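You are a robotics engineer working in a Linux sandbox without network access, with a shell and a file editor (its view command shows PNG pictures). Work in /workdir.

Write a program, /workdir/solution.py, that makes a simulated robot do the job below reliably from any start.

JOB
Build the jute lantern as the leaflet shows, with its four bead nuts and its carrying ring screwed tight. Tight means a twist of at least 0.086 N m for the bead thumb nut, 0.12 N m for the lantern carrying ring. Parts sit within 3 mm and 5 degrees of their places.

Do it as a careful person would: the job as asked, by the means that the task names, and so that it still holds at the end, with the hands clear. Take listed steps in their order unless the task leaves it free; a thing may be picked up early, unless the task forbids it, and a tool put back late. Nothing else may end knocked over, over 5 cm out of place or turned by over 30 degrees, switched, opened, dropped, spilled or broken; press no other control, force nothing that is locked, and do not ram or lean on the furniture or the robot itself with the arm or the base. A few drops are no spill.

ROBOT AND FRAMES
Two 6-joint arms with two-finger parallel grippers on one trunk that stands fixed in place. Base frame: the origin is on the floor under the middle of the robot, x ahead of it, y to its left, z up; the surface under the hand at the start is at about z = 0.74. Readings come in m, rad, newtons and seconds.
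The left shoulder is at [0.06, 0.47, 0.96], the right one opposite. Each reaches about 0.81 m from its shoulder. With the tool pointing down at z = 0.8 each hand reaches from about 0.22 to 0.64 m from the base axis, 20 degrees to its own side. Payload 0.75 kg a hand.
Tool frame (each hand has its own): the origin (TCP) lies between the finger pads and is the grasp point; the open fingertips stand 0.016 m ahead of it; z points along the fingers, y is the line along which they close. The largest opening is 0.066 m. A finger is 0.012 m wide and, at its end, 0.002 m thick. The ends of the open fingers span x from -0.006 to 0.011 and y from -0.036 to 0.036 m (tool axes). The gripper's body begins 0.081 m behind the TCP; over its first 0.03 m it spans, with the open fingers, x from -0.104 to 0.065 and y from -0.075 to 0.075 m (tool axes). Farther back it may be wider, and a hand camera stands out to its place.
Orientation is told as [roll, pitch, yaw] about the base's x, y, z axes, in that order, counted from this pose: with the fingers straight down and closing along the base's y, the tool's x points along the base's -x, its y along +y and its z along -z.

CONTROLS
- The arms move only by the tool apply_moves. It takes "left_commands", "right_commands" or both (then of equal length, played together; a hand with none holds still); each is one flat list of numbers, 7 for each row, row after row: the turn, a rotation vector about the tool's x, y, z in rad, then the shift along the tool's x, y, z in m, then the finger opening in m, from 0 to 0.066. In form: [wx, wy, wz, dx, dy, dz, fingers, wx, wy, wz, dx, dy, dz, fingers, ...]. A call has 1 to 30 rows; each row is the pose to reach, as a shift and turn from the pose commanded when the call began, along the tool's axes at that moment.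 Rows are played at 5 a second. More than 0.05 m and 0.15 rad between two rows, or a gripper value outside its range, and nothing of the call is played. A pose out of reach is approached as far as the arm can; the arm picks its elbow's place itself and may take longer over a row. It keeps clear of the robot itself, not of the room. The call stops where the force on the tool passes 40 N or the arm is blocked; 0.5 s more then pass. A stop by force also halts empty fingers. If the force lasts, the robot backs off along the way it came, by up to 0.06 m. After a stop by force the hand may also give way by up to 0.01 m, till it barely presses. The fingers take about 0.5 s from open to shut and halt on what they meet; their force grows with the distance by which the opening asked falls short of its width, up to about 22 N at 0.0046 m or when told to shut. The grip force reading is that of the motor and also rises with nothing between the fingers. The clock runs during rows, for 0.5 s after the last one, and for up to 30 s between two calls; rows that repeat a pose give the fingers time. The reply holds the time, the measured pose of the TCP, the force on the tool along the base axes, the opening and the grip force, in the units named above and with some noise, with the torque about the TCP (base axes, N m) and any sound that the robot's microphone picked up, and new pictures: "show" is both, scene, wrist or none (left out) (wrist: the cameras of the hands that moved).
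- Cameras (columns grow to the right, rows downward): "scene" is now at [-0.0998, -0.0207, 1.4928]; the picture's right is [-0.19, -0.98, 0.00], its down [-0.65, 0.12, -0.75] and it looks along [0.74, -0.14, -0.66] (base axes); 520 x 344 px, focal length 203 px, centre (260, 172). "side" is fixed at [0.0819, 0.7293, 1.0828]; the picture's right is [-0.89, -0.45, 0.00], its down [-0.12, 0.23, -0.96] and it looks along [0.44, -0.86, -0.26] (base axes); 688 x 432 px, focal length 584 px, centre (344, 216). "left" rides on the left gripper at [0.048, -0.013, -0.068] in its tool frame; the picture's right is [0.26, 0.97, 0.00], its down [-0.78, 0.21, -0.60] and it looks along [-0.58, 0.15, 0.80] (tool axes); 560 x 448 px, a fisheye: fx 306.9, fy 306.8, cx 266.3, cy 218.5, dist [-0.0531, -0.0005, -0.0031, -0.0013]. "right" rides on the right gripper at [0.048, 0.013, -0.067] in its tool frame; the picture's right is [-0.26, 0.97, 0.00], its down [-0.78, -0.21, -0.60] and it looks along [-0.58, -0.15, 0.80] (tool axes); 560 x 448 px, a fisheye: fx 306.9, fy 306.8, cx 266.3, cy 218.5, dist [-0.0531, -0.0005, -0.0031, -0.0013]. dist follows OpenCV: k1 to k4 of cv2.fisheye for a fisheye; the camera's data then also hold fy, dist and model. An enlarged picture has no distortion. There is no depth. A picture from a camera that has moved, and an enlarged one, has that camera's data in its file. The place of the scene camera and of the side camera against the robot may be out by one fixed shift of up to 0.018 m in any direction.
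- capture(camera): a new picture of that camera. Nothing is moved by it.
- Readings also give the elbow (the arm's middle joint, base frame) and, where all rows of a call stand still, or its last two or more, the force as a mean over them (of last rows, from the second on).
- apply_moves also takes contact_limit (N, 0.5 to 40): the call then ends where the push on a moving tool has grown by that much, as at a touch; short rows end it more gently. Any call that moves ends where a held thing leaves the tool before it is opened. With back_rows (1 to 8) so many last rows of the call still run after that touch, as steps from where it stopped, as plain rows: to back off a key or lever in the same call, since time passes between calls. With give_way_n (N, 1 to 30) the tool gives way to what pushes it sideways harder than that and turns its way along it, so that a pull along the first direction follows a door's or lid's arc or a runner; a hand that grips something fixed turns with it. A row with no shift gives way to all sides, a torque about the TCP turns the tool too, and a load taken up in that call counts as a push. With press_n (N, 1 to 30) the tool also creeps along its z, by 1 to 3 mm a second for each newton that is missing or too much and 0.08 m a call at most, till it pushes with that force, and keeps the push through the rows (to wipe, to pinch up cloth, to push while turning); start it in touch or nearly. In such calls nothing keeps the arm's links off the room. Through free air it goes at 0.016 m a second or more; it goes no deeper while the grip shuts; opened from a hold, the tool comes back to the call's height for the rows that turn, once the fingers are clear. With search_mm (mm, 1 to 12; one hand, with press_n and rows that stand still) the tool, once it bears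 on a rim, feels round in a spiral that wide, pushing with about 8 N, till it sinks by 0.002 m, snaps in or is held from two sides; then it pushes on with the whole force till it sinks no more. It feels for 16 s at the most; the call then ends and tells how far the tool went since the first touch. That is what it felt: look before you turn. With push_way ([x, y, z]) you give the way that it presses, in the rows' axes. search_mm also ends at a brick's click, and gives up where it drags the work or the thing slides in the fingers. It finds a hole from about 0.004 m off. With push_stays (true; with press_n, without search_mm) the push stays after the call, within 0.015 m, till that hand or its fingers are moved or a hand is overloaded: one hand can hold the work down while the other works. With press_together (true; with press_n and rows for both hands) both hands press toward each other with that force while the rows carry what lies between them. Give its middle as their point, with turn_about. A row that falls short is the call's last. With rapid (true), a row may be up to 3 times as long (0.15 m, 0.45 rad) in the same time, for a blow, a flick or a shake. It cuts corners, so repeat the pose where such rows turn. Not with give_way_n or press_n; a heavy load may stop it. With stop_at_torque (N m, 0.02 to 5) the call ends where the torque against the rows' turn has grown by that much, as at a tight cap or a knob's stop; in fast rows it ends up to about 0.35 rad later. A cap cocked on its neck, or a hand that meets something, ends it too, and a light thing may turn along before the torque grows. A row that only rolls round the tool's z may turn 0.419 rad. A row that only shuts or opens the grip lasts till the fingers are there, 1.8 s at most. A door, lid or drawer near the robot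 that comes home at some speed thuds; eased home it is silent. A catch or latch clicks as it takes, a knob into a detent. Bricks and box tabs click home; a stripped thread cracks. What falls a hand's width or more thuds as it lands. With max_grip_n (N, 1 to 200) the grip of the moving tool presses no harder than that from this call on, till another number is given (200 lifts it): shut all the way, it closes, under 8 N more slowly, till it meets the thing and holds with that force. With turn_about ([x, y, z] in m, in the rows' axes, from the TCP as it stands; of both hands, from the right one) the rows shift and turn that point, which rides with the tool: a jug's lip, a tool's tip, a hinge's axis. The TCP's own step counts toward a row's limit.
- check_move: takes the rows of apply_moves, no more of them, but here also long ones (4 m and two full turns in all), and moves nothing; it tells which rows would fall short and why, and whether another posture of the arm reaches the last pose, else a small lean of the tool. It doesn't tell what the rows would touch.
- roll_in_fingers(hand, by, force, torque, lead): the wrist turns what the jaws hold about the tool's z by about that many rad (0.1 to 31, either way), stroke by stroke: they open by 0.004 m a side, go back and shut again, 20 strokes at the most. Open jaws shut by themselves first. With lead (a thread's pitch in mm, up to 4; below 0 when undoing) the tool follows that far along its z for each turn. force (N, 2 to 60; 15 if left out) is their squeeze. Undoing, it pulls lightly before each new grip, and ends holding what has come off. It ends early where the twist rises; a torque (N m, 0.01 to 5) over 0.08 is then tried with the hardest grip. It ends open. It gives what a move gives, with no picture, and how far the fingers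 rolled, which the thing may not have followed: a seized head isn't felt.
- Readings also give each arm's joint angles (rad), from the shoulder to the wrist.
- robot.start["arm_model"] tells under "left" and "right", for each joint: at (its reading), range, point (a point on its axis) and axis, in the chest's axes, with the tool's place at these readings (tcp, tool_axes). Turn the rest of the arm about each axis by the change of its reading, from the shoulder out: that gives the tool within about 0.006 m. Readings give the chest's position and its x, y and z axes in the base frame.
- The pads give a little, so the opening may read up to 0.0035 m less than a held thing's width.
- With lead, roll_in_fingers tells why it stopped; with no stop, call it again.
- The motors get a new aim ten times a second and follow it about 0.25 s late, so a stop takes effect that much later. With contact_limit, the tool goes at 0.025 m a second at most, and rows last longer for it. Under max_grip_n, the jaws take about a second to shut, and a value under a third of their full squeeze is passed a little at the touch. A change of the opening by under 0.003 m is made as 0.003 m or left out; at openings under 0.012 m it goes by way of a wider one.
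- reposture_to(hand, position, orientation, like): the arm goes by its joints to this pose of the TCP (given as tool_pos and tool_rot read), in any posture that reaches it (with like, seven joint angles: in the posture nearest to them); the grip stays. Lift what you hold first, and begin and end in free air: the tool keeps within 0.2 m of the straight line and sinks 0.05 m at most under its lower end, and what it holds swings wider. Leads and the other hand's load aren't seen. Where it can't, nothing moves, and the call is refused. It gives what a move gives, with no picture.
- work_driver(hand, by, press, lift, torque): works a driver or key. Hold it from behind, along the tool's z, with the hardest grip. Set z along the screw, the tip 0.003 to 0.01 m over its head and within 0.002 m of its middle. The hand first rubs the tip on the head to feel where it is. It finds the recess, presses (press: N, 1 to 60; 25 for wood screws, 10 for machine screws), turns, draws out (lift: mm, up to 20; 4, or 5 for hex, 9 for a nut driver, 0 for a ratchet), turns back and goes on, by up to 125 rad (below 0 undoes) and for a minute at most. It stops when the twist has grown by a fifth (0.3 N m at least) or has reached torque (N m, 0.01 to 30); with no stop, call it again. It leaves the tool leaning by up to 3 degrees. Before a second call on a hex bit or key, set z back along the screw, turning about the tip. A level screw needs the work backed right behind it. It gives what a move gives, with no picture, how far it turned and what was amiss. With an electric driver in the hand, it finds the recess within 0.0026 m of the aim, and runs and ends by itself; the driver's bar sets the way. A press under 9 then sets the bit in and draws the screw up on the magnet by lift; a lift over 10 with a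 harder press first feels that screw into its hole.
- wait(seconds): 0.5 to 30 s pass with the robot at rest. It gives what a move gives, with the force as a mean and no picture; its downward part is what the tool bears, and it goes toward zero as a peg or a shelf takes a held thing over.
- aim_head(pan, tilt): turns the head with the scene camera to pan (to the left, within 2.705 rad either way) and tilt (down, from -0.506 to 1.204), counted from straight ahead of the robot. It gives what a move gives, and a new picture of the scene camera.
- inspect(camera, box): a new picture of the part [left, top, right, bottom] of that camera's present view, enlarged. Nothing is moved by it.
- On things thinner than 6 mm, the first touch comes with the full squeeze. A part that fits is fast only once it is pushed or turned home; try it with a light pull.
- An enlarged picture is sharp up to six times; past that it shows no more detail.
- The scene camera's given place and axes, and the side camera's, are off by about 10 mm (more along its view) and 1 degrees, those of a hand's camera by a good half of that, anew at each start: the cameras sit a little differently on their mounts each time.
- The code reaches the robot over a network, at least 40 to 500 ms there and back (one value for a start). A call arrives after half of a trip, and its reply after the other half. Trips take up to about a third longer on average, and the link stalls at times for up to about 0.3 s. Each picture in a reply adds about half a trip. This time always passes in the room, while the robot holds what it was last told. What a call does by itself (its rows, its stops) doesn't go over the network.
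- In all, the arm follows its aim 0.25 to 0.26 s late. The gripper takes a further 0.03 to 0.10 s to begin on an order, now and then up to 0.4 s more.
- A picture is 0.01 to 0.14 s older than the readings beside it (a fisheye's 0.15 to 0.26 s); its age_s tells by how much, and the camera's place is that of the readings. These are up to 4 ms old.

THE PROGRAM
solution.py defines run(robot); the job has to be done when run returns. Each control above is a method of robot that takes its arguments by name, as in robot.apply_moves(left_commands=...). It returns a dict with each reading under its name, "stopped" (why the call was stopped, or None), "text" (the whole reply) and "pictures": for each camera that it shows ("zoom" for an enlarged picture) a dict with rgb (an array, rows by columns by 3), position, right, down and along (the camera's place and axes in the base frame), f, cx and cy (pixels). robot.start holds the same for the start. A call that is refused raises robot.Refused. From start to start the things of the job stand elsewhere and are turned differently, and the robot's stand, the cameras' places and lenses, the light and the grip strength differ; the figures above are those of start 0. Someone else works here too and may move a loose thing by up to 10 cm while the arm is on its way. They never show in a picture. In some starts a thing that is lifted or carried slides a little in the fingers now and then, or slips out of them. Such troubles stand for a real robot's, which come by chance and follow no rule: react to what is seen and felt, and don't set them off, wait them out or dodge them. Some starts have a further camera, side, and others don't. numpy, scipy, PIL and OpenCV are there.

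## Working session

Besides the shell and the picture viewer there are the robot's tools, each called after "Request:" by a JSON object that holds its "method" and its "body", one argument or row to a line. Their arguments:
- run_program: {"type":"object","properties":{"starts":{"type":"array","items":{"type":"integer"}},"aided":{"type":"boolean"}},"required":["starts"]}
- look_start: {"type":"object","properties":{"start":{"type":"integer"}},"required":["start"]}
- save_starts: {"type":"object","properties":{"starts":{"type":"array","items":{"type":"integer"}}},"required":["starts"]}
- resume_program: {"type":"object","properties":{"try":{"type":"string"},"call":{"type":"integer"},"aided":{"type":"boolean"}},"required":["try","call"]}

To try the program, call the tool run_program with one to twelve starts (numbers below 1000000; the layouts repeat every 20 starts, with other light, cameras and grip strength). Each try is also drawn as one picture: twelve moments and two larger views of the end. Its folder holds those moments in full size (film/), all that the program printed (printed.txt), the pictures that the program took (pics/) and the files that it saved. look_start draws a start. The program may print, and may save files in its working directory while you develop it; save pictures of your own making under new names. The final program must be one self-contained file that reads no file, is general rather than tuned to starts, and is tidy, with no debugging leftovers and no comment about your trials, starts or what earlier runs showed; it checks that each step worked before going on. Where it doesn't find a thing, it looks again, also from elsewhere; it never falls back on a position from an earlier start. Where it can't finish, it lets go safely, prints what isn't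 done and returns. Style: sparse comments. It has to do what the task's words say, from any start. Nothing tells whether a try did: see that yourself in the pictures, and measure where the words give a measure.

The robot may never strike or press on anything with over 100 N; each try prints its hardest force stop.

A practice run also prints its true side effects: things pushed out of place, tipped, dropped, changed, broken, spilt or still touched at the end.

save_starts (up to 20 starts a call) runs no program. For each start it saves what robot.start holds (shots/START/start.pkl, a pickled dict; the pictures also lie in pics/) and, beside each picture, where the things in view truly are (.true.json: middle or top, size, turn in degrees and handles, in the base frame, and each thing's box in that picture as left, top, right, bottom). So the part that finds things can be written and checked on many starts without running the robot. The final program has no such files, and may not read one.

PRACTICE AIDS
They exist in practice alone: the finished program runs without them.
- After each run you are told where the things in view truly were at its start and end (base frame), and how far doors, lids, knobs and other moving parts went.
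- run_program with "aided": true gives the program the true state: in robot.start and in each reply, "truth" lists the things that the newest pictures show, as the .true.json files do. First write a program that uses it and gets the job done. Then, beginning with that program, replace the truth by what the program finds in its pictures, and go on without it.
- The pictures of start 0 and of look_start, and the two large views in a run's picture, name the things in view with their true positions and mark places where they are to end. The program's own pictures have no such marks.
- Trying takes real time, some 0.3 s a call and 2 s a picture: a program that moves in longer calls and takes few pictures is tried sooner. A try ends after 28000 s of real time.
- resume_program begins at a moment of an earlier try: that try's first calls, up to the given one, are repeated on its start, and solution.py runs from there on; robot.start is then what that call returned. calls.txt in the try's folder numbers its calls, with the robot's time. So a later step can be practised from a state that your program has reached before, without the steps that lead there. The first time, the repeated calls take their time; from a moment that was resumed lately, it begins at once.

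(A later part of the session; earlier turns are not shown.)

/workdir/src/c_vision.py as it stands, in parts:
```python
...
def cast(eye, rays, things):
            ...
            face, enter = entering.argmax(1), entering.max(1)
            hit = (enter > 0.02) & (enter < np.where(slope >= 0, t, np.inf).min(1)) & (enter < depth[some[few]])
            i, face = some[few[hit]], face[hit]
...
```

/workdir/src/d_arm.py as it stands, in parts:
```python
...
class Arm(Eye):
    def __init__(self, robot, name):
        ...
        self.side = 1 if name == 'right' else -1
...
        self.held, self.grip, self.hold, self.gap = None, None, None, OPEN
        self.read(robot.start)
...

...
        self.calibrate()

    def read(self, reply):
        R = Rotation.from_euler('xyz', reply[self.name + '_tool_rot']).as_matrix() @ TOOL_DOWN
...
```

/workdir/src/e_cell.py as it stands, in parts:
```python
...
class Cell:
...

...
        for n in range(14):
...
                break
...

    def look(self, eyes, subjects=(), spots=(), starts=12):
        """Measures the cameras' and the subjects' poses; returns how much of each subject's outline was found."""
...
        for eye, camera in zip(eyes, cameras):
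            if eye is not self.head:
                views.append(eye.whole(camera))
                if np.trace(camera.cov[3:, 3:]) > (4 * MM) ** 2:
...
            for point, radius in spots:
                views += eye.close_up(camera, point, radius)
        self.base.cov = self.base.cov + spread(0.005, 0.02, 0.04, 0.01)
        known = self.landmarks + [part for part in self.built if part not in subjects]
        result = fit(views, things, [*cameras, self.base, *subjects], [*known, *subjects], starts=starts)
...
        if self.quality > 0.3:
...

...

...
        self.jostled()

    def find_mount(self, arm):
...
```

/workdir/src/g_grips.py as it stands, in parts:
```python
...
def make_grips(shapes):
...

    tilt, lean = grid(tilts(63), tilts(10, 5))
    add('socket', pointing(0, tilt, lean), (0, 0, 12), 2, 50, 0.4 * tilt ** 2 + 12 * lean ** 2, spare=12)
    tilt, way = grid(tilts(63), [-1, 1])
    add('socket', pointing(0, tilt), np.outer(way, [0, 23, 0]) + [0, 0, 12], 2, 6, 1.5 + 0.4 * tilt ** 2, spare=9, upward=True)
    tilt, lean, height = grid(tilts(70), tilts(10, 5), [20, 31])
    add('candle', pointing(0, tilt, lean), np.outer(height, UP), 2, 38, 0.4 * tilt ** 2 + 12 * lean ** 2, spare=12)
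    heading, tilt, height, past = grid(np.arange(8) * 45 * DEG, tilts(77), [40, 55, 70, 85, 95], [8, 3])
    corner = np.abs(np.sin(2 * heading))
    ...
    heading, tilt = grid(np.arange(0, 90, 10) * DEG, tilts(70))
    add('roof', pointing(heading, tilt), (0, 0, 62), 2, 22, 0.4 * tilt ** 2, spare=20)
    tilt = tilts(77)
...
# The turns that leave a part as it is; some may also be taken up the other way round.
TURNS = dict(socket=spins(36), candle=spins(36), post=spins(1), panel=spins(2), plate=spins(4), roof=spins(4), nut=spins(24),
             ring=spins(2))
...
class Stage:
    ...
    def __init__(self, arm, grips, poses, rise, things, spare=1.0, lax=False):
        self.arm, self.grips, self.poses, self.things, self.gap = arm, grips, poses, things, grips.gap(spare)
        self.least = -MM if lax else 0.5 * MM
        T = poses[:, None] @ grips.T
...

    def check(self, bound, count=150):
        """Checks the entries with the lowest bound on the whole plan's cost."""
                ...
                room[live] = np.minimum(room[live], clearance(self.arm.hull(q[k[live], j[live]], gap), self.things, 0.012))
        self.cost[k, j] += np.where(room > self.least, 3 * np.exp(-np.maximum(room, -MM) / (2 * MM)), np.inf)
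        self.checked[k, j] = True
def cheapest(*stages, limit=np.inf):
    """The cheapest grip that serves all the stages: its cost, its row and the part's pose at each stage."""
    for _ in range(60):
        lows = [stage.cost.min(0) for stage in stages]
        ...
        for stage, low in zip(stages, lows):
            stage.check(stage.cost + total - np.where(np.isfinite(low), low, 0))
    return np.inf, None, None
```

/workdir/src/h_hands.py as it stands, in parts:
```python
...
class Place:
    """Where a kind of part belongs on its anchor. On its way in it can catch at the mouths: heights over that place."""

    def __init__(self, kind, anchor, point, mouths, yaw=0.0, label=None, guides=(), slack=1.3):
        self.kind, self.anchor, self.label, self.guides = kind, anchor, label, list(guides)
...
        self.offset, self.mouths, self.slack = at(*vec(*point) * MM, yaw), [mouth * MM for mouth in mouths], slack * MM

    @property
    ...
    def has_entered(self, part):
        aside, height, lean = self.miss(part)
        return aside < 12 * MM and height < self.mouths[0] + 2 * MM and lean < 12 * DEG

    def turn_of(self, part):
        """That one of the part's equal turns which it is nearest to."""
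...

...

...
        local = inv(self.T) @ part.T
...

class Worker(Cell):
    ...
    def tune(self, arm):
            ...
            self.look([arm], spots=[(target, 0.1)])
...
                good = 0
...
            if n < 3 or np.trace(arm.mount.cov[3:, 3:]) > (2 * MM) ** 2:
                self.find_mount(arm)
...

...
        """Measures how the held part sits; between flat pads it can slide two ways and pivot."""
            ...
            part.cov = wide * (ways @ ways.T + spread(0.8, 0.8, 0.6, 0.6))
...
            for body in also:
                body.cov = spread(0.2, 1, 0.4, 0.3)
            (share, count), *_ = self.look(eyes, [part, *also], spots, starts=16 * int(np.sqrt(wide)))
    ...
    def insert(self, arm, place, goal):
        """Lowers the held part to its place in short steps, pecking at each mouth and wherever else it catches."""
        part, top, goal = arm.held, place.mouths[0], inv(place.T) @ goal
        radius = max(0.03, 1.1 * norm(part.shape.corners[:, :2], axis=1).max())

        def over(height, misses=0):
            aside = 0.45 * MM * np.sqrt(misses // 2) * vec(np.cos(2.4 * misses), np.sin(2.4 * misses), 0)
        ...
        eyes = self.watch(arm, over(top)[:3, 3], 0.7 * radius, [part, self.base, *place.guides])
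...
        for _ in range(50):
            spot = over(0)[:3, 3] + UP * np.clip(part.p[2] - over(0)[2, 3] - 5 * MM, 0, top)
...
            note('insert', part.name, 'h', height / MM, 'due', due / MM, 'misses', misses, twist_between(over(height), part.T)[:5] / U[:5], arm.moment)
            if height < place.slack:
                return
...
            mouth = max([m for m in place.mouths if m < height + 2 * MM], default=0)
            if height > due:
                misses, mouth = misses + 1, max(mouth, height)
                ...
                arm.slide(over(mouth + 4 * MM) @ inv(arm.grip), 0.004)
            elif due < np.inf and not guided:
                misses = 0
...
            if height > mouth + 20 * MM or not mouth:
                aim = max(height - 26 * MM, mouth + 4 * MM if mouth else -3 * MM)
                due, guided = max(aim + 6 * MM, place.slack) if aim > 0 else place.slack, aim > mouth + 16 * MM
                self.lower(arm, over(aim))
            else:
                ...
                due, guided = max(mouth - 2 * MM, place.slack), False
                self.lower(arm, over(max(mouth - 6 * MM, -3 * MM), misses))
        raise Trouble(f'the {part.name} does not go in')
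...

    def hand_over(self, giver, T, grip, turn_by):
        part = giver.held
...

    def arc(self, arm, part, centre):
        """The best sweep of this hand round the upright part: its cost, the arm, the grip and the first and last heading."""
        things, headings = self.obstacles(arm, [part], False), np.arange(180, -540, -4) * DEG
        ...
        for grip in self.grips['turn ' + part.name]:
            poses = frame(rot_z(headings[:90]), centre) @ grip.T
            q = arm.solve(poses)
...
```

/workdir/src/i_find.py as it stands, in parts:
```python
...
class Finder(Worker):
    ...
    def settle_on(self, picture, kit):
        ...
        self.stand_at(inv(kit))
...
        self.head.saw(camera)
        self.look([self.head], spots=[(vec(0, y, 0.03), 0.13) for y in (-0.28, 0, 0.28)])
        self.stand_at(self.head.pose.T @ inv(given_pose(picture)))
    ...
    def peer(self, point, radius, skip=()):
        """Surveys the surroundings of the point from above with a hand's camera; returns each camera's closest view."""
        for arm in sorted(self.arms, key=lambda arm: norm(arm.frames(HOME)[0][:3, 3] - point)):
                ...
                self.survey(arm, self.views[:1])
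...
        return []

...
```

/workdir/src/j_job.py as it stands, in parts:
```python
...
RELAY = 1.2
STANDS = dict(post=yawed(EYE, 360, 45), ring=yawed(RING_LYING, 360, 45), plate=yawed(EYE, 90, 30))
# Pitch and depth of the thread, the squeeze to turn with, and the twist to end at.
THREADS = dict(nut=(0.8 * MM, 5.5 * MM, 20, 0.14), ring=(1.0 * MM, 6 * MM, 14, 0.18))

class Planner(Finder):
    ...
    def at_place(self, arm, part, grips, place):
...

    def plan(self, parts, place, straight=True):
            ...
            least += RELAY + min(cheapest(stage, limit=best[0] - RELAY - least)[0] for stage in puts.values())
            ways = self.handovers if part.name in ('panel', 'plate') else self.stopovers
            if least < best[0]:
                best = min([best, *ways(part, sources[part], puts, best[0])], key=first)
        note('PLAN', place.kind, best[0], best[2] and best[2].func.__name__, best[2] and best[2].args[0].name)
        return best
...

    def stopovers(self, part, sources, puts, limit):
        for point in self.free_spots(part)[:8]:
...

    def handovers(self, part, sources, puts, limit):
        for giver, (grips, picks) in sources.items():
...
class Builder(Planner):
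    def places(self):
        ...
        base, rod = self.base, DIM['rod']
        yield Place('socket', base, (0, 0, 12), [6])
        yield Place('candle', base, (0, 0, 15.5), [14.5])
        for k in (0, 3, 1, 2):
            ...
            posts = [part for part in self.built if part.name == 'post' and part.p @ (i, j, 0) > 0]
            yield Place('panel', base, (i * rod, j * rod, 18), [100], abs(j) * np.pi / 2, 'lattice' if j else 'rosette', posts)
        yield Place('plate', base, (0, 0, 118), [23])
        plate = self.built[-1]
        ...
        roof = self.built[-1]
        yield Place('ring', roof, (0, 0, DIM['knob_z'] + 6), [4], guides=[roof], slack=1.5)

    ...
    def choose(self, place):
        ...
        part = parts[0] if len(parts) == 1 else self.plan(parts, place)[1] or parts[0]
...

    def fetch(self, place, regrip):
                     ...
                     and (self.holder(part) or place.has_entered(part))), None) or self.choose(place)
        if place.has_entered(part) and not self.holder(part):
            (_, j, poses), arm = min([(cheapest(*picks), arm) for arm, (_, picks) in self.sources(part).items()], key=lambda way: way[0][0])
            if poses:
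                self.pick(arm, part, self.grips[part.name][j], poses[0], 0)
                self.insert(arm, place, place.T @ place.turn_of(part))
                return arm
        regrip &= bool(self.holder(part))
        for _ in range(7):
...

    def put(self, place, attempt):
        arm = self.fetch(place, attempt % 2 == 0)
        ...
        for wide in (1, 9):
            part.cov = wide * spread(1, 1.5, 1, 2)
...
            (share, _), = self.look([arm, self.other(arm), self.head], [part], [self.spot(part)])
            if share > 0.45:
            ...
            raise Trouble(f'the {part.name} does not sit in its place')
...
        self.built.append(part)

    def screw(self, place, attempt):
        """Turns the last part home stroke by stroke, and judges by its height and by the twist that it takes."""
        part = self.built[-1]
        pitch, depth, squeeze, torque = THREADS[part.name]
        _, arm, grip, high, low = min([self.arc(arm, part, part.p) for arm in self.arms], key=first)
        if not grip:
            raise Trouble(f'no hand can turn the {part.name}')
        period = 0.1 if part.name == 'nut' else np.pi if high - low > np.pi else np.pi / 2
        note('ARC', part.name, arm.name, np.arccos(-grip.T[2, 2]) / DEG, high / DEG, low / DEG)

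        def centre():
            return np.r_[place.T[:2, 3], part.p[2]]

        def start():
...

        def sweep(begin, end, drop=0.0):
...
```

```bash
cd /workdir; diff -r src /tmp/src_ctx6 && echo same
cat > /tmp/e1.py <<'E'
exec(open('/workdir/dev/ed.py').read())
sub('src/c_vision.py',"hit = (enter > 0) &","hit = (enter > 0.02) &")
# lock on
sub('src/e_cell.py','''    def look(self, eyes, subjects=(), spots=(), starts=12):
        """Measures the cameras' and the subjects' poses; returns how much of each subject's outline was found."""
        things, views, cameras = self.things(), [], [eye.camera() for eye in eyes]
        for eye, camera in zip(eyes, cameras):
            if eye is not self.head:
                views.append(eye.whole(camera))
                if np.trace(camera.cov[3:, 3:]) > (4 * MM) ** 2:
                    camera.cov = 2 * camera.cov
                    fit(views[-1:], things, [camera], self.landmarks, starts=64, rounds=6)
                    camera.cov = 9 * camera.cov + spread(0.15, 0.15, 0.8, 0.8)
''','''    def lock_on(self, view):
        """Finds a camera's pose from a rough guess, trying other guesses until the picture agrees."""
        camera, random, trials = view.camera, np.random.default_rng(2), []
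        guess, cov = camera.T, camera.cov
        for n in range(14):
            camera.T, camera.cov = nudged(guess, random.multivariate_normal(np.zeros(6), cov) * (n > 0)), 2 * cov
            result = fit([view], self.things(), [camera], self.landmarks + self.parts, starts=64, rounds=6)
            trials.append((found_share(result.values()), camera.T, camera.cov))
            if trials[-1][0] > 0.55:
                break
        share, T, sure = max(trials, key=first)
        note('LOCK', camera.name, len(trials), share)
        camera.T, camera.cov = (T, 9 * sure + spread(0.15, 0.15, 0.8, 0.8)) if share > 0.42 else (guess, cov)
        return share > 0.42

    def look(self, eyes, subjects=(), spots=(), starts=12):
        """Measures the cameras' and the subjects' poses; returns how much of each subject's outline was found."""
        things, views, cameras, locked = self.things(), [], [eye.camera() for eye in eyes], True
        for eye, camera in zip(eyes, cameras):
            if eye is not self.head:
                views.append(eye.whole(camera))
                if np.trace(camera.cov[3:, 3:]) > (4 * MM) ** 2:
                    locked &= self.lock_on(views[-1])
''')
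sub('src/e_cell.py',"self.views, self.quality = views, found_share([result[thing] for thing in known])","self.views, self.quality = views, found_share([result[thing] for thing in known]) * locked")
sub('src/e_cell.py','''    def jostled(self, lean=0.02):
        """The base has some play in its cradle, and may have used it."""
        self.base.cov = spread(lean, 0.5, 0.7, 0.02 + lean)
''','''    def jostled(self):
        """The base has some play in its cradle, and may have used it; it lies flat unless it is clearly tipped."""
        if lean_of(self.base.T) < 1.2 * DEG:
            move = at(*self.base.p[:2], 0, yaw_of(self.base.T)) @ inv(self.base.T)
            for body in [self.base, *self.built]:
                body.T = move @ body.T
        self.base.cov = spread(0.02, 0.5, 0.7, 0.04)

    def find_base(self):
        self.base.cov = spread(1.5, 1.5, 2.5, 1.5)
        self.look([self.head], spots=[(0.06 * UP, 0.12)], starts=48)
        self.jostled()
''')
sub('src/i_find.py','''        camera = Body('scene', inv(kit) @ given_pose(picture), cov=spread(0.8, 0.8, 12, 12))
        fit([View(picture, camera)], self.things(), [camera], self.landmarks, starts=96, rounds=6)
        camera.cov = 9 * camera.cov + spread(0.1, 0.1, 1, 1)
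        self.head.saw(camera)
''','''        camera = Body('scene', inv(kit) @ given_pose(picture), cov=spread(0.6, 0.6, 9, 9))
        self.lock_on(View(picture, camera))
        self.head.saw(camera)
''')
# tune: a first sight that the next one does not bear out is dropped
sub('src/h_hands.py','''            good += self.quality > 0.4
''','''            good += self.quality > 0.45
            if good < 2 and self.quality < 0.45:
                good = 0
                arm.start_afresh()
''')
sub('src/d_arm.py','''        self.footing, self.errors, self.doubt, self.sights = frame(), np.zeros(18), np.diag(ARM_DOUBT ** 2), []
        self.base, self.seat, self.lag = frame(), frame(), np.zeros((3, 6))
''','''        self.footing, self.lag = frame(), np.zeros((3, 6))
        self.start_afresh()
''')
sub('src/d_arm.py','''    def read(self, reply):''','''    def start_afresh(self):
        self.errors, self.doubt, self.sights = np.zeros(18), np.diag(ARM_DOUBT ** 2), []
        self.calibrate()

    def read(self, reply):''')
# peer / examine
sub('src/i_find.py',"returns the enlarged views.","returns each camera's closest view.")
sub('src/i_find.py',"                return self.views[1:]\n","                return list({view.camera: view for view in self.views}.values())\n")
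sub('src/j_job.py',"return part if part.name in ('panel', 'plate') and part.shown else self.examine(part)","return part if part.name in HOLDERS and part.shown else self.examine(part)")
# roof
sub('src/g_grips.py',"(0, 0, 62), 2, 30, 0.4 * tilt ** 2)","(0, 0, 62), 2, 22, 0.4 * tilt ** 2, spare=20)")
# places
sub('src/h_hands.py','''label=None, guides=(), slack=1.3):
        self.kind, self.anchor, self.label, self.guides = kind, anchor, label, list(guides)
''','''label=None, guides=(), slack=1.3):
        self.kind, self.anchor, self.label, self.guides = kind, anchor, label, list(guides)
        self.turns = TURNS['nut' if kind == 'ring' else kind]
''')
sub('src/h_hands.py',"return aside < 6 * MM and height","return aside < 12 * MM and height")
sub('src/h_hands.py',"return min(TURNS[self.kind], key=lambda T: abs(yaw_of(inv(self.T @ T) @ part.T)))",'''return min(self.turns, key=lambda T: abs(yaw_of(inv(self.T @ T) @ part.T)))

    def confine(self, part):
        """A part that is well into its place has only its play to be off sideways."""
        gain = part.cov[:, 3:5] @ np.linalg.inv(part.cov[3:5, 3:5] + np.eye(2) * (0.7 * MM) ** 2)
        part.T, part.cov = nudged(part.T, gain @ (self.T[:2, 3] - part.p[:2])), part.cov - gain @ part.cov[3:5]

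    def settle(self, part):
        """Takes the part to rest flat on its seat."""
        local = inv(self.T) @ part.T
        part.T = self.T @ at(*local[:2, 3], 0, yaw_of(local))''')
sub('src/j_job.py',"place.T @ TURNS[part.name], place.mouths[0] + 0.014","place.T @ place.turns, place.mouths[0] + 0.014")
sub('src/h_hands.py',"def check_hold(self, arm, eyes, spots, also=()):","def check_hold(self, arm, eyes, spots, also=(), inside=None):")
sub('src/h_hands.py','''            for body in also:
''','''            if inside and wide == 1:
                inside.confine(part)
            for body in also:
''')
sub('src/h_hands.py','''        misses, due, guided = 0, np.inf, False
''','''        misses, due, guided, inside = 0, np.inf, False, False
''')
sub('src/h_hands.py','''            self.check_hold(arm, [arm] if guided else eyes, [] if guided else [(spot, radius)], () if guided else place.guides)
            height = part.p[2] - over(0)[2, 3]
''','''            watching = ([arm], [], ()) if guided else (eyes, [(spot, radius)], place.guides)
            self.check_hold(arm, *watching, inside and place)
            _, height, lean = place.miss(part)
''')
sub('src/h_hands.py','''            mouth = max([m for m in place.mouths if m < height + 2 * MM], default=0)
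''','''            height += max(lean - 0.7 * DEG, 0) * part.shape.width
            mouth = max([m for m in place.mouths if m < height + 2 * MM], default=0)
''')
sub('src/h_hands.py','''            elif due < np.inf and not guided:
                misses = 0
''','''            elif due < np.inf and not guided:
                misses = 0
            inside = mouth < top - 2 * MM
''')
sub('src/j_job.py','''            part.cov = wide * spread(1, 1.5, 1, 2)
''','''            part.cov = wide * spread(1, 1.5, 1, 2)
            place.confine(part)
''')
sub('src/j_job.py','''        self.built.append(part)

''','''        if place.kind not in THREADS:
            place.settle(part)
        self.built.append(part)

''')
sub('src/j_job.py',"        self.jostled(0.1)\n\n    def persist","        self.find_base()\n\n    def persist")
E
python3 /tmp/e1.py && grep -n "jostled" src/*.py
```

```text
same
src/e_cell.py:165:    def jostled(self):
src/e_cell.py:176:        self.jostled()
src/h_hands.py:208:                self.jostled()
src/j_job.py:154:        self.jostled()
src/j_job.py:225:            self.jostled(0.1)
```

```bash
cd /workdir; cat > /tmp/e2.py <<'E'
exec(open('/workdir/dev/ed.py').read())
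s=open('/workdir/src/j_job.py').read()
a=s.index("    def screw(self, place, attempt):"); b=s.index("    def recover(self, place):")
s=s[:a]+'''    def screw(self, place, attempt):
        """Turns the last part home stroke by stroke, and judges by its height and by the twist that it takes."""
        part = self.built[-1]
        pitch, depth, squeeze, torque = THREADS[part.name]
        height = place.miss(part)[1]
        _, arm, grip, high, low = min([self.arc(arm, part, place.T @ at(0, 0, height)) for arm in self.arms], key=first)
        if not grip:
            raise Trouble(f'no hand can turn the {part.name}')
        period = 1e-3 if part.name == 'nut' else np.pi if high - low > np.pi else np.pi / 2
        note('ARC', part.name, arm.name, np.arccos(-grip.T[2, 2]) / DEG, high / DEG, low / DEG)

        def poses(headings, drops=0.0):
            return place.T @ frame(rot_z(headings), np.multiply.outer(height - drops, UP)) @ grip.T

        def start():
            return min(high + 0.2 - (high + 0.2 - yaw_of(inv(place.T) @ part.T)) % period, high)

        def sweep(begin, end, drop=0.0):
            shares = np.linspace(0, 1, int(abs(end - begin) / (7.8 * DEG)) + 2)[1:]
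            return arm.solve(poses(begin + shares * (end - begin), shares * drop))

        self.park(self.other(arm))
        part.T = place.T @ at(0, 0, height, yaw_of(inv(place.T) @ part.T))
        self.reach(arm, part, Grips(**{**vars(grip), 'T': inv(part.T) @ poses(start())}))
        turned, looked, overrun, felt, idle = 0.0, 0.0, 0.0, 0, []
        while turned < 2 * np.pi * (depth / pitch + 4):
            headings = np.linspace(high, low, 60)
            headings = headings[leeway(arm.solve(poses(headings))) > -0.02]
            high, low = headings[[0, -1]] if len(headings) > 30 else (high, low)
            begin = heading = start()
            self.adjust(arm, poses(heading), carry(place.T, height * UP), 0.7 * MM, 3)
            arm.set_gap(0, max_grip_n=squeeze)
            note('shut', state(self, arm))
            if arm.opening < 4 * MM:
                raise Trouble(f'the grip missed the {part.name}')
            near, tight = height + depth < pitch * (1.1 + (begin - low) / (2 * np.pi)), False
            while heading > low + 1e-3 and not tight and not (felt and begin - heading > 0.5):
                end = max(heading - 0.7, low) if near else low
                try:
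                    arm.play(sweep(heading, end, pitch * (heading - end) / (2 * np.pi) + 0.5 * MM), free=False, stop_at_torque=torque)
                except Stopped:
                    tight, end = True, heading + wrap(yaw_of(inv(place.T) @ arm.hand() @ inv(grip.T)) - heading)
                height = max(height - pitch * (heading - end) / (2 * np.pi), -depth)
                heading, twist = end, arm.moment @ arm.hand()[:3, 2] / max(-grip.T[2, 2], 0.7)
                note('   turn', heading / DEG, 'twist', twist, tight, state(self, arm), 'lag', (arm.command - arm.q) * 1e3)
                tight |= near and len(idle) > 0 and np.median(idle) - twist > 0.7 * torque
                idle += [twist] * (not near or len(idle) < 3)
            turned, overrun = turned + begin - heading, overrun + (begin - heading) * (height + depth < 0.6 * MM)
            part.T = place.T @ at(0, 0, height, yaw_of(inv(place.T) @ part.T) + heading - begin)
            arm.play([arm.q], free=False)
            arm.set_gap(grip.gap())
            arm.play(sweep(heading, start()), rest=2)
            if near or tight or part.name == 'ring' or turned > looked + 4.5:
                part.cov, looked = spread(0.3, 6, 0.4, 0.8), turned
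                self.jostled()
                self.look([arm, self.head], [part], [self.spot(part)])
                height = place.miss(part)[1]
            felt = felt + 1 if tight and height + depth < 1.2 * MM else max(felt - 1, 0)
            note('STROKE', 'turns', turned / 2 / np.pi, 'height', (height + depth) / MM, 'tight', tight, 'felt', felt, 'over', overrun / 2 / np.pi)
            if felt == 3 or overrun > 2.8 * np.pi * MM / pitch:
                return self.let_go(arm)
        raise Trouble(f'the {part.name} does not screw home')

'''+s[b:]
open('/workdir/src/j_job.py','w').write(s)
sub('src/h_hands.py','def arc(self, arm, part, centre):','def arc(self, arm, part, T):')
sub('src/h_hands.py','"""The best sweep of this hand round the upright part:','"""The best sweep of this hand round the part at T:')
sub('src/h_hands.py','poses = frame(rot_z(headings[:90]), centre) @ grip.T','poses = T @ frame(rot_z(headings[:90])) @ grip.T')
sub('src/j_job.py','nut=(0.8 * MM, 5.5 * MM, 20, 0.14)','nut=(0.8 * MM, 5.3 * MM, 20, 0.14)')
E
python3 /tmp/e2.py; python3 dev/mock.py 10 4
```

```text
Traceback (most recent call last):
  File "/workdir/dev/mock.py", line 61, in <module>
    w.fit_in(place)
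    ~~~~~~~~^^^^^^^
  File "/workdir/src/j_job.py", line 272, in fit_in
    self.persist(self.put, place)
    ~~~~~~~~~~~~^^^^^^^^^^^^^^^^^
  File "/workdir/dev/mock.py", line 60, in <lambda>
    w.persist=lambda step,place:step(place,1)
                                ~~~~^^^^^^^^^
  File "/workdir/src/j_job.py", line 152, in put
    arm = self.fetch(place, attempt % 2 == 0)
  File "/workdir/src/j_job.py", line 133, in fetch
    and (self.holder(part) or place.has_entered(part))), None) or self.choose(place)
                                                                  ~~~~~~~~~~~^^^^^^^
  File "/workdir/src/j_job.py", line 128, in choose
    return part if part.name in HOLDERS and part.shown else self.examine(part)
                                                            ~~~~~~~~~~~~^^^^^^
  File "/workdir/dev/mock.py", line 37, in examine
    self.views=[0]; self.peer(*self.spot(part),[part]); return part
                    ~~~~~~~~~^^^^^^^^^^^^^^^^^^^^^^^^^
  File "/workdir/src/i_find.py", line 112, in peer
    return list({view.camera: view for view in self.views}.values())
                 ^^^^^^^^^^^
AttributeError: 'int' object has no attribute 'camera'
```

```bash
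cd /workdir; python3 - <<'E'
exec(open('/workdir/dev/ed.py').read())
sub('dev/mock.py','self.views=[0];','self.views=[];')
sub('src/j_job.py',"(0, 0, DIM['knob_z'] + 6), [4], guides=[roof], slack=1.5)","(0, 0, DIM['knob_z'] + 8), [2], guides=[roof], slack=1.2)")
sub('src/j_job.py',"ring=(1.0 * MM, 6 * MM, 14, 0.18)","ring=(1.0 * MM, 8 * MM, 14, 0.18)")
E
(python3 dev/mock.py 10 & python3 dev/mock.py 4; wait) 2>&1 | cut -c1-900
```

```text
10 2871s cpu33 | soc: picL2.0 setL2.0 picR0.7 insR0.6 | can: picR0.2 insR0.0 | pos: picR0.1 insR0.1 | pos: picR0.1 insR0.1 | pos: picR0.1 insR0.1 | pos: picR0.1 insR0.1 | pan: picR0.0 insR0.0 | pan: picR1.7 insR1.4 low-1.0 | pan: picR0.0 insR0.0 | pan: picL2.1 hanL2.0 insR0.1 | pla: picR0.2 insR0.1 | nut: picR0.6 insR0.1 arcR216@0 354s | nut: picR0.6 insR0.1 arcR216@0 342s | nut: picR0.6 insR0.1 arcR216@0 332s | nut: picR0.6 insR0.1 arcR216@0 331s | roo: picR0.0 insR0.0 | rin: picR0.4 insR0.2 arcR212@0 422s
4 3035s cpu35 | soc: picL2.0 setL1.9 picR0.5 insR0.4 | can: picR0.7 insR0.3 | pos: picR0.6 insR0.6 | pos: picR0.1 insR0.1 | pos: picR0.2 insR0.1 | pos: picR0.2 insR0.1 | pan: picR0.1 insR0.1 | pan: picL0.5 insL0.5 | pan: picR0.1 insR0.1 | pan: picL2.1 hanL2.0 insR0.1 | pla: picL0.3 insL0.2 | nut: picR1.0 insR0.1 arcR140@30 398s | nut: picR0.6 insR0.1 arcR212@0 343s | nut: picR0.6 insR0.1 arcR216@0 332s | nut: picR0.6 insR0.1 arcR216@0 335s | roo: picR0.0 insR0.0 | rin: picR0.8 insR0.7 arcR156@10 539s
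```

```bash
cd /workdir; cat > dev/x1.py <<'E'
__name__='x'; exec(open('/workdir/dev/mock.py').read())
w,R=setup(1); arm=w.arms[0]
def best(width,spare,z,past,off=0,lean_max=10,rise=.02,side=0,tilts_=np.arange(10,80,2.)):
    out=[]
    for arm in w.arms:
        h,t,l=grid(np.arange(-30,120,3.)*DEG*arm.side,tilts_*DEG,np.linspace(-lean_max,lean_max,5 if lean_max else 1)*DEG)
        Rr=pointing(h,t,l); tip=(vec(0,0,z)+Rr[:,:,2]*past-off*np.c_[np.cos(h),np.sin(h),0*h]+side*Rr[:,:,1])*MM
        T=frame(Rr,tip-Rr@TIP); q=arm.solve(T); ok=(leeway(q)>0)&(leeway(arm.solve(shifted(T,UP*rise)))>0)
        if not ok.any(): out.append('-'); continue
        c=clearance(arm.hull(q[ok],(width+spare)*MM),[w.base,w.bench],.012); k=c.argmax()
        H=arm.hull(q[ok][k:k+1],(width+spare)*MM)[0]; j=clearance(H[:,None],[w.base,w.bench],.012).argmin()
        out.append(f'{arm.name[0]} {c[k]/MM:5.1f} h{h[ok][k]/DEG:.0f} t{t[ok][k]/DEG:.0f} l{l[ok][k]/DEG:.0f} lee{leeway(q[ok][k]):.2f} {arm.spheres[min(j,len(arm.spheres)-1),:3]/MM}')
    return ' | '.join(out)
print('socket')
for off in (0,4,8,13,18,25): print(off,best(50,6,24+6*(off>0),2,off))
for side in (23,-23): print('wall',best(6,4.5,24,2,0,0,side=side))
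print('candle')
for z in (46.5,51,58,65):
  for past in (2,-4): print(z,past,best(38,6,z,past,rise=.028))
for off in (8,13,18): print('rim',off,best(38,6,61,2,off))
print('flame',best(6,5,62,2,0,0))
E
python3 dev/x1.py
```

```text
socket
0 r  -1.8 h66 t64 l5 lee0.22 [ 8.8 -1.6 16. ] | l  -1.8 h-24 t64 l5 lee0.05 [ 8.8 -1.6 16. ]
4 r   1.7 h30 t66 l-10 lee0.28 [ 8.8  1.6 16. ] | l   1.7 h-30 t66 l10 lee0.10 [ 8.8 -1.6 16. ]
8 r   1.7 h60 t62 l10 lee0.27 [ 8.8 -1.6 16. ] | l   1.7 h-60 t62 l-10 lee0.13 [ 8.8  1.6 16. ]
13 r   2.5 h63 t68 l5 lee0.25 [ 59.8   8.7 -70.2] | l   2.5 h-63 t68 l-5 lee0.12 [ 59.8  -8.7 -70.2]
18 r   3.8 h63 t66 l5 lee0.27 [-21.4  10.6 -46. ] | l   3.8 h-63 t66 l-5 lee0.14 [-21.4 -10.6 -46. ]
25 r   5.2 h66 t66 l0 lee0.28 [ 59.8   8.7 -70.2] | l   5.2 h-66 t66 l0 lee0.16 [ 59.8 -20.3 -70.2]
wall r   1.9 h57 t16 l0 lee0.04 [  14.3    -5.77 -117.3 ] | l   0.3 h-69 t64 l0 lee0.02 [-15.7 -45.8 -76.3]
wall r   0.3 h69 t64 l0 lee0.18 [-15.7  45.8 -76.3] | l  -0.8 h-27 t66 l0 lee0.04 [ 59.8 -20.3 -70.2]
candle
46.5 2 r   2.4 h33 t74 l-10 lee0.17 [ 54.    8.7 -70.2] | l   2.9 h-30 t78 l-10 lee0.07 [-81.4   0.  -90.8]
46.5 -4 r   5.0 h30 t76 l0 lee0.04 [-12.84 -10.6  -52.4 ] | l   5.2 h-33 t76 l-5 lee0.12 [-81.4   0.  -90.8]
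51 2 r   3.7 h30 t78 l0 lee0.03 [-81.4 -14.2 -90.8] | l   4.4 h-30 t78 l-5 lee0.10 [-81.4  14.2 -90.8]
51 -4 r   5.1 h30 t78 l0 lee0.03 [-21.4 -10.6 -52.4] | l   8.0 h-33 t78 l-5 lee0.10 [ 59.8  -8.7 -70.2]
58 2 r   5.2 h30 t78 l0 lee0.04 [  4.28 -10.6  -52.4 ] | l   5.2 h-30 t78 l0 lee0.11 [  4.28  10.6  -52.4 ]
58 -4 r   7.4 h45 t76 l10 lee0.02 [-65.6  14.2 -90.8] | l   8.3 h-33 t76 l-5 lee0.13 [ 21.4  10.6 -46. ]
65 2 r   6.6 h21 t16 l10 lee0.12 [ 15.7   57.25 -76.3 ] | l   6.4 h-33 t78 l-5 lee0.13 [-15.7   11.45 -76.3 ]
65 -4 r   8.2 h18 t14 l10 lee0.09 [ 15.7  -11.45 -83.5 ] | l  11.1 h-36 t78 l0 lee0.14 [ 59.8 -14.5 -70.2]
rim 8 r   9.5 h45 t76 l10 lee0.02 [-65.6  14.2 -90.8] | l   9.6 h-36 t76 l-5 lee0.03 [-65.6   0.  -90.8]
rim 13 r  11.3 h51 t74 l5 lee0.18 [-21.4  10.6 -46. ] | l  12.0 h-36 t76 l0 lee0.15 [-15.7 -68.7 -90.7]
rim 18 r  12.0 h45 t72 l10 lee0.07 [-15.7 -68.7 -90.7] | l  12.0 h-36 t72 l-5 lee0.06 [-15.7 -68.7 -90.7]
flame r   7.8 h0 t74 l0 lee0.17 [-21.4  22.4 -46. ] | l   2.4 h-84 t64 l0 lee0.02 [ -4.28 -22.4  -46.  ]
```

```bash
cd /workdir; cat > /tmp/e3.py <<'E'
exec(open('/workdir/dev/ed.py').read())
sub('src/g_grips.py','''    tilt, lean = grid(tilts(63), tilts(10, 5))
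    add('socket', pointing(0, tilt, lean), (0, 0, 12), 2, 50, 0.4 * tilt ** 2 + 12 * lean ** 2, spare=12)
    tilt, way = grid(tilts(63), [-1, 1])
''','''    tilt, lean = grid(tilts(70, 5), tilts(10, 5))
    add('socket', pointing(0, tilt, lean), np.outer(12 + 2 * (np.abs(tilt) > 0.9), UP), 2, 50, 0.4 * tilt ** 2 + 12 * lean ** 2, spare=12)
    tilt, way = grid(tilts(66, 3), [-1, 1])
''')
sub('src/g_grips.py','''    tilt, lean, height = grid(tilts(70), tilts(10, 5), [20, 31])
    add('candle', pointing(0, tilt, lean), np.outer(height, UP), 2, 38, 0.4 * tilt ** 2 + 12 * lean ** 2, spare=12)
''','''    tilt, lean, height = grid(tilts(84, 6), tilts(10, 5), [22, 33])
    add('candle', pointing(0, tilt, lean), np.outer(height, UP), 1, 38, 0.4 * tilt ** 2 + 12 * lean ** 2, spare=12)
''')
sub('src/g_grips.py','socket=spins(36), candle=spins(36)','socket=spins(60), candle=spins(48)')
sub('src/g_grips.py','for _ in range(60):','for n in range(200):')
sub('src/g_grips.py','np.where(np.isfinite(low), low, 0))','np.where(np.isfinite(low), low, 0), 100 + 20 * n)')
sub('src/g_grips.py','def check(self, bound, count=150):','def check(self, bound, count):')
sub('src/h_hands.py','''    """Where a kind of part belongs on its anchor. On its way in it can catch at the mouths: heights over that place."""

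    def __init__(self, kind, anchor, point, mouths, yaw=0.0, label=None, guides=(), slack=1.3):
''','''    """Where a kind of part belongs on its anchor.

    On its way in it can catch at the mouths, and from the drops it slides home by itself: both are heights over that place.
    """

    def __init__(self, kind, anchor, point, mouths, yaw=0.0, label=None, guides=(), slack=1.3, drops=()):
''')
sub('src/h_hands.py',"        self.turns = TURNS['nut' if kind == 'ring' else kind]\n","        self.turns, self.drops = TURNS['nut' if kind == 'ring' else kind], vec(0, *drops) * MM\n")
sub('src/j_job.py','''        return self.stage(arm, part, grips, place.T @ place.turns, place.mouths[0] + 0.014, 0.5)
''','''        drops = np.repeat(place.drops, len(place.turns))
        poses = shifted(np.tile(place.T @ place.turns, (len(place.drops), 1, 1)), np.outer(drops, UP))
        stage = self.stage(arm, part, grips, poses, place.mouths[0] + 0.014 - drops[:, None, None], 0.5)
        stage.cost += (1.0 * (drops > 0) + 40 * drops)[:, None]
        return stage
''')
sub('src/j_job.py',"(0, 0, 12), [6])","(0, 0, 12), [6], drops=[3])")
sub('src/j_job.py',"(0, 0, 15.5), [14.5])","(0, 0, 15.5), [14.5], drops=[8])")
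sub('src/j_job.py',"""            yield Place('panel', base, (i * rod, j * rod, 18), [100], abs(j) * np.pi / 2, 'lattice' if j else 'rosette', posts)
""","""            label = 'lattice' if j else 'rosette'
            yield Place('panel', base, (i * rod, j * rod, 18), [100], abs(j) * np.pi / 2, label, posts, drops=[10, 20, 30, 40])
""")
sub('src/h_hands.py','''        part, top, goal = arm.held, place.mouths[0], inv(place.T) @ goal
''','''        part, top, goal = arm.held, place.mouths[0], inv(place.T) @ goal
        drop, goal[2, 3] = goal[2, 3], 0
        floor = drop if drop > MM else -3 * MM
''')
sub('src/h_hands.py','''            if height < place.slack:
                return
''','''            if height < place.slack + drop:
                return
''')
sub('src/h_hands.py','''                aim = max(height - 26 * MM, mouth + 4 * MM if mouth else -3 * MM)
                due, guided = max(aim + 6 * MM, place.slack) if aim > 0 else place.slack, aim > mouth + 16 * MM
''','''                aim = max(height - 26 * MM, mouth + 4 * MM if mouth else floor)
                due, guided = aim + 6 * MM if aim > 0 else place.slack, aim > max(mouth, drop) + 16 * MM
''')
sub('src/h_hands.py',"self.lower(arm, over(max(mouth - 6 * MM, -3 * MM), misses))","self.lower(arm, over(max(mouth - 6 * MM, floor), misses))")
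E
python3 /tmp/e3.py; (python3 dev/mock.py --socket --candle --panel 1 14 15 & python3 dev/mock.py --socket --candle --panel 8 2 10; wait) 2>&1 | cut -c1-700
```

```text
1 557s cpu33 | soc: picL4.1 setL4.1 picR2.8 insR2.7 | can: picR3.3 insR3.3 | pan: picR3.6 insR3.2 | pan: picL1.6 insL1.5 low-1.0 | pan: picR1.8 insR1.7 low-1.0 | pan: picL2.2 hanL2.1 insR0.3
8 650s cpu40 | soc: picL3.8 setL3.8 picR2.4 insR2.2 | can: picR2.4 setR2.1 picR0.9 insR0.8 | pan: picR2.8 insR2.5 | pan: picL2.1 hanL2.0 insR0.1 | pan: picR0.5 insR0.4 | pan: picL2.3 hanL2.0 insR0.1
14 432s cpu14 | soc: NoneNoneinf FAIL(no hand can bring the socket to its place) | can: picR0.1 insR0.1 | pan: picR0.5 insR0.4 | pan: picL1.6 insL1.5 low-1.0 | pan: picR0.3 insR0.3 | pan: picL2.1 hanL2.0 insR0.1
2 559s cpu35 | soc: picL4.2 setL4.1 picR2.8 insR2.7 | can: picR3.3 insR3.3 | pan: picR3.6 insR3.2 | pan: picL1.6 insL1.5 low-1.0 | pan: picR1.8 insR1.7 low-1.0 | pan: picL2.2 hanL2.1 insR0.3
15 461s cpu32 | soc: picL3.4 setL3.4 picR2.0 insR1.9 | can: NoneNoneinf FAIL(no hand can bring the candle to its place) | pan: picR0.7 insR0.7 | pan: picL0.5 insL0.5 | pan: picL0.6 insL0.5 | pan: picR0.1 insR0.1
10 573s cpu32 | soc: picL2.0 setL1.9 picR0.7 insR0.5 | can: picR0.3 insR0.0 | pan: picR0.0 insR0.0 | pan: picR1.7 insR1.4 low-1.0 | pan: picR0.0 insR0.0 | pan: picL2.1 hanL2.0 insR0.1
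```

```bash
cd /workdir; cat > dev/x2.py <<'E'
__name__='x'; exec(open('/workdir/dev/mock.py').read())
for n,kind in((14,'socket'),(15,'candle')):
    w,R=setup(n); part=P(w,kind)[0]; print(n,pose_text(part.T),part.T[:3,2],[(p.name,(p.p[:2]/MM).round()) for p in w.parts if norm(p.p-part.p)<.15])
    g=w.grips[kind]; poses=part.T@TURNS[kind]
    for arm in w.arms:
        for name,things in(('all',w.obstacles(arm,[part],False)),('noleaf',[t for t in w.obstacles(arm,[part],False) if t is not w.leaflet]),('bench',[w.bench])):
            s=Stage(arm,g,poses,LIFT,things); k,j=np.nonzero(np.isfinite(s.cost))
            if not len(k): print(arm.name,'no reach'); break
            c=np.concatenate([clearance(arm.hull(s.q[0][k[i:i+500],j[i:i+500]],s.gap[j[i:i+500]]),things,.012) for i in range(0,len(k),500)]); b=c.argmax()
            T=poses[k[b]]@g.T[j[b]]; H=arm.hull(s.q[0][k[b:b+1],j[b:b+1]],s.gap[j[b]])[0]; i=clearance(H[:,None],things,.012).argmin()
            print(arm.name,name,len(k),f'{c[b]/MM:.1f}','z',T[:3,2],'y',T[:3,1],'w',g.width[j[b]],H[i,:3]/MM,cheapest(s)[0])
E
python3 dev/x2.py; python3 tools/mont.py /tmp/a.png 2 1.6 shots/14/pics/000_scene.png shots/15/pics/000_scene.png
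```

```text
14 p[128. 313.   0.] lean[0. 0.] yaw-167.0 [0. 0. 1.] [('socket', array([128., 313.])), ('panel', array([ 80., 335.])), ('panel', array([-20., 335.]))]
right no reach
left all 3083 -0.0 z [ 0.21 -0.02 -0.98] y [0.09 1.   0.  ] w 0.006 [ 73.73 285.53 102.84] inf
left noleaf 3083 -0.0 z [ 0.21 -0.02 -0.98] y [0.09 1.   0.  ] w 0.006 [ 73.73 285.53 102.84] inf
left bench 3083 10.3 z [ 0.12 -0.34 -0.93] y [-0.95 -0.33  0.  ] w 0.006 [138.29 322.48  10.38] 0.1740663215541067
15 p[ 180.52 -326.39   10.5 ] lean[ 4.99 57.07] yaw85.0 [ 0.09  1.   -0.02] [('candle', array([ 181., -326.])), ('panel', array([  80., -335.]))]
right all 668 2.4 z [ 0.48 -0.26 -0.83] y [-0.87 -0.02 -0.5 ] w 0.038 [  78.28 -282.1    54.81] 1.8875778380244816
right noleaf 668 7.5 z [ 0.35 -0.15 -0.92] y [-0.89  0.25 -0.38] w 0.038 [  96.84 -277.03   73.08] 1.1713288755263702
right bench 668 10.8 z [ 0.24 -0.14 -0.96] y [ 0.95 -0.17  0.26] w 0.038 [ 158.33 -295.41    1.79] 1.0535790526143594
left no reach
```

View /tmp/a.png

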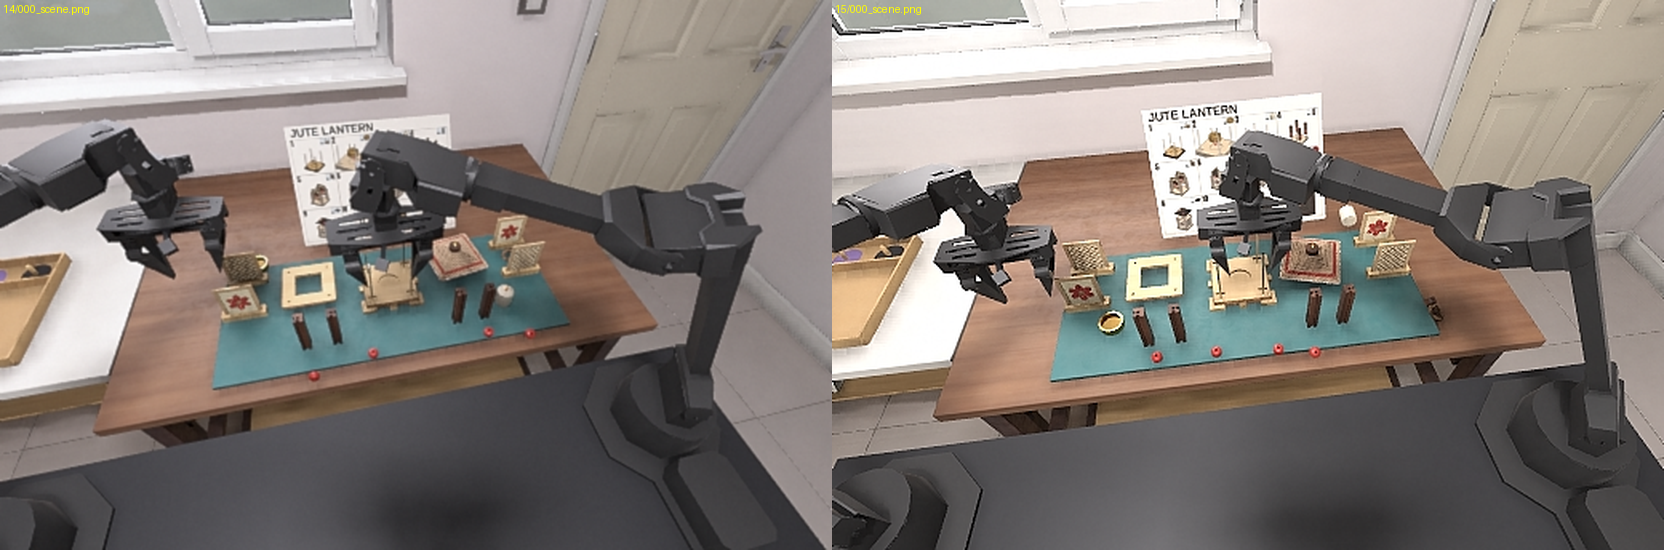

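```bash
cd /workdir; cat > /tmp/e4.py <<'E'
exec(open('/workdir/dev/ed.py').read())
sub('src/g_grips.py','self.least = -MM if lax else 0.5 * MM','self.least = -(4 if lax else 2) * MM')
sub('src/g_grips.py','3 * np.exp(-np.maximum(room, -MM) / (2 * MM))','3 * np.exp(-np.maximum(room, self.least) / (2 * MM))')
sub('src/j_job.py',"STANDS = dict(post=yawed(EYE, 360, 45), ring=yawed(RING_LYING, 360, 45), plate=yawed(EYE, 90, 30))",
"STANDS = dict(post=yawed(EYE, 360, 45), ring=yawed(RING_LYING, 360, 45), candle=[EYE] + yawed(ON_SIDE, 360, 45))")
s=open('/workdir/src/j_job.py').read()
a=s.index("    def stopovers("); b=s.index("    def handovers(")
s=s[:a]+'''    def stands(self, part):
        """Poses in which the part can be left, each with the way to leave it there."""
        if part.name not in ('panel', 'plate'):
            turns = STANDS.get(part.name, [EYE])[:1 if part.name == 'candle' and lean_of(part.T) < 0.5 else None]
            for point, R in itertools.product(self.free_spots(part)[:8], turns):
                yield resting(part.shape, R, point), self.set_down
        elif self.holder(part):
            for point in HOLDERS[part.name]:
                slot = Place(part.name, self.bench, point, [14])
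                if not any(slot.has_entered(other) for other in self.loose(part.name)):
                    yield slot.T, partial(self.slot_in, slot) if part.name == 'panel' else self.set_down

    def stopovers(self, part, sources, puts, limit):
        for T, leave in self.stands(part):
            poses = T @ TURNS[part.name]
            rest = RELAY + min(cheapest(self.stage(arm, part, put.grips, poses, LIFT), put, limit=limit - RELAY)[0]
                               for arm, put in puts.items())
            for arm, (grips, picks) in sources.items() if rest < limit else []:
                cost, j, found = cheapest(*picks, self.stage(arm, part, grips, poses, LIFT), limit=limit - rest)
                if found:
                    limit = cost + rest - 0.05
                    yield cost + rest, part, self.begin(arm, part, grips[j], found, partial(leave, arm, found[-1]))

'''+s[b:]
open('/workdir/src/j_job.py','w').write(s)
sub('src/j_job.py','''            ways = self.handovers if part.name in ('panel', 'plate') else self.stopovers
            if least < best[0]:
                best = min([best, *ways(part, sources[part], puts, best[0])], key=first)
''','''            for ways in [self.handovers] * (part.name in ('panel', 'plate')) + [self.stopovers]:
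                if least < best[0]:
                    best = min([best, *ways(part, sources[part], puts, best[0])], key=first)
''')
sub('src/h_hands.py','''    def hand_over(self,''','''    def slot_in(self, slot, arm, T):
        self.insert(arm, slot, T)
        self.let_go(arm)

    def hand_over(self,''')
sub('src/j_job.py','''        if place.has_entered(part) and not self.holder(part):
            (_, j, poses), arm = min([(cheapest(*picks), arm) for arm, (_, picks) in self.sources(part).items()], key=lambda way: way[0][0])
            if poses:
                self.pick(arm, part, self.grips[part.name][j], poses[0], 0)
                self.insert(arm, place, place.T @ place.turn_of(part))
                return arm
''','''        if place.has_entered(part) and not self.holder(part):
            return self.reseat(part, place)
''')
sub('src/j_job.py','''    def put(self, place, attempt):''','''    def reseat(self, part, place):
        """Takes hold again of a part that has stuck on its way in, and brings it home."""
        (_, j, poses), arm = min([(cheapest(*picks), arm) for arm, (_, picks) in self.sources(part).items()], key=lambda way: way[0][0])
        if not poses:
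            raise Trouble(f'no hand can reach the stuck {part.name}')
        self.pick(arm, part, self.grips[part.name][j], poses[0], 0)
        self.insert(arm, place, place.T @ place.turn_of(part))
        return arm

    def put(self, place, attempt):''')
sub('src/j_job.py',"best[2] and best[2].func.__name__, best[2] and best[2].args[0].name)","best[2] and best[2].func.__name__, best[2] and [a.name for a in best[2].args if isinstance(a, Arm)][0])")
E
python3 /tmp/e4.py; (python3 dev/mock.py --socket --candle 14 1 & python3 dev/mock.py --socket --candle 15 7; wait) 2>&1 | cut -c1-700
```

```text
14 198s cpu30 | soc: picL7.0 setL3.5 picR0.6 insR0.6 low-0.0 | can: picR0.1 insR0.1
1 178s cpu38 | soc: picL4.1 setL4.1 picR2.8 insR2.7 | can: picR3.3 insR3.3
15 202s cpu100 | soc: picL3.4 setL3.4 picR2.0 insR1.9 | can: picR9.4 insR8.3 low-1.7
7 210s cpu36 | soc: picL3.2 setL2.3 picR0.4 insR0.4 | can: picR0.5 insR0.1
```

```bash
cd /workdir; cat > dev/x3.py <<'E'
__name__='x'; exec(open('/workdir/dev/mock.py').read())
w,R=setup(15); pl=list(itertools.islice(w.places(),2)); so=P(w,'socket')[0]; so.T=pl[0].T; w.built.append(so)
part=P(w,'candle')[0]; arm=w.arms[0]; g=w.grips['candle']; put=w.at_place(arm,part,g,pl[1]); picks=w.sources(part)[arm][1]
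def d(r): 
    if r[1] is None: return 'none'
    return f'{r[0]:.1f} tilt {np.arccos(-g.T[r[1]][2,2])/DEG:.0f} x{g.T[r[1]][2,0]:.2f}'
t=time.process_time(); print('pick',d(cheapest(*picks)),'put',d(cheapest(put)),time.process_time()-t)
print(w.free_spots(part)[:8]/MM)
for n,(T,_) in enumerate(itertools.islice(w.stands(part),9)):
    t=time.process_time(); s=w.stage(arm,part,g,T@TURNS['candle'],LIFT)
    print(T[:3,2],T[:3,3]/MM,'leg1',d(cheapest(*picks,s,limit=8)),'leg2',d(cheapest(s,put,limit=8)),f'{time.process_time()-t:.1f}')
E
python3 dev/x3.py
```

```text
pick 1.9 tilt 78 x-0.97 put 0.7 tilt 8 x-0.10 0.97606798
[[-130.    0.    0.]
 [-130.   30.    0.]
 [-160.    0.    0.]
 [-130.  -30.    0.]
 [-130.  -60.    0.]
 [ -70.  120.    0.]
 [ -70.  150.    0.]
 [ -70.  180.    0.]]
[0. 0. 1.] [-130.    0.    0.] leg1 none leg2 0.7 tilt 8 x-0.10 0.1
[ 0. -1.  0.] [-130.     28.5    19.08] leg1 3.6 tilt 78 x-0.97 leg2 none 3.5
[ 0.71 -0.71  0.  ] [-150.15   20.15   19.08] leg1 1.9 tilt 78 x-0.97 leg2 none 0.1
[ 1. -0.  0.] [-158.5     0.     19.08] leg1 2.1 tilt 78 x-0.97 leg2 none 0.0
[0.71 0.71 0.  ] [-150.15  -20.15   19.08] leg1 2.2 tilt 78 x-0.97 leg2 none 0.0
[0. 1. 0.] [-130.    -28.5    19.08] leg1 2.4 tilt 78 x-0.97 leg2 none 0.0
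[-0.71  0.71  0.  ] [-109.85  -20.15   19.08] leg1 1.9 tilt 78 x-0.97 leg2 none 0.1
[-1.  0.  0.] [-101.5    -0.     19.08] leg1 1.9 tilt 78 x-0.97 leg2 none 0.4
[-0.71 -0.71  0.  ] [-109.85   20.15   19.08] leg1 2.0 tilt 78 x-0.97 leg2 none 0.4
```

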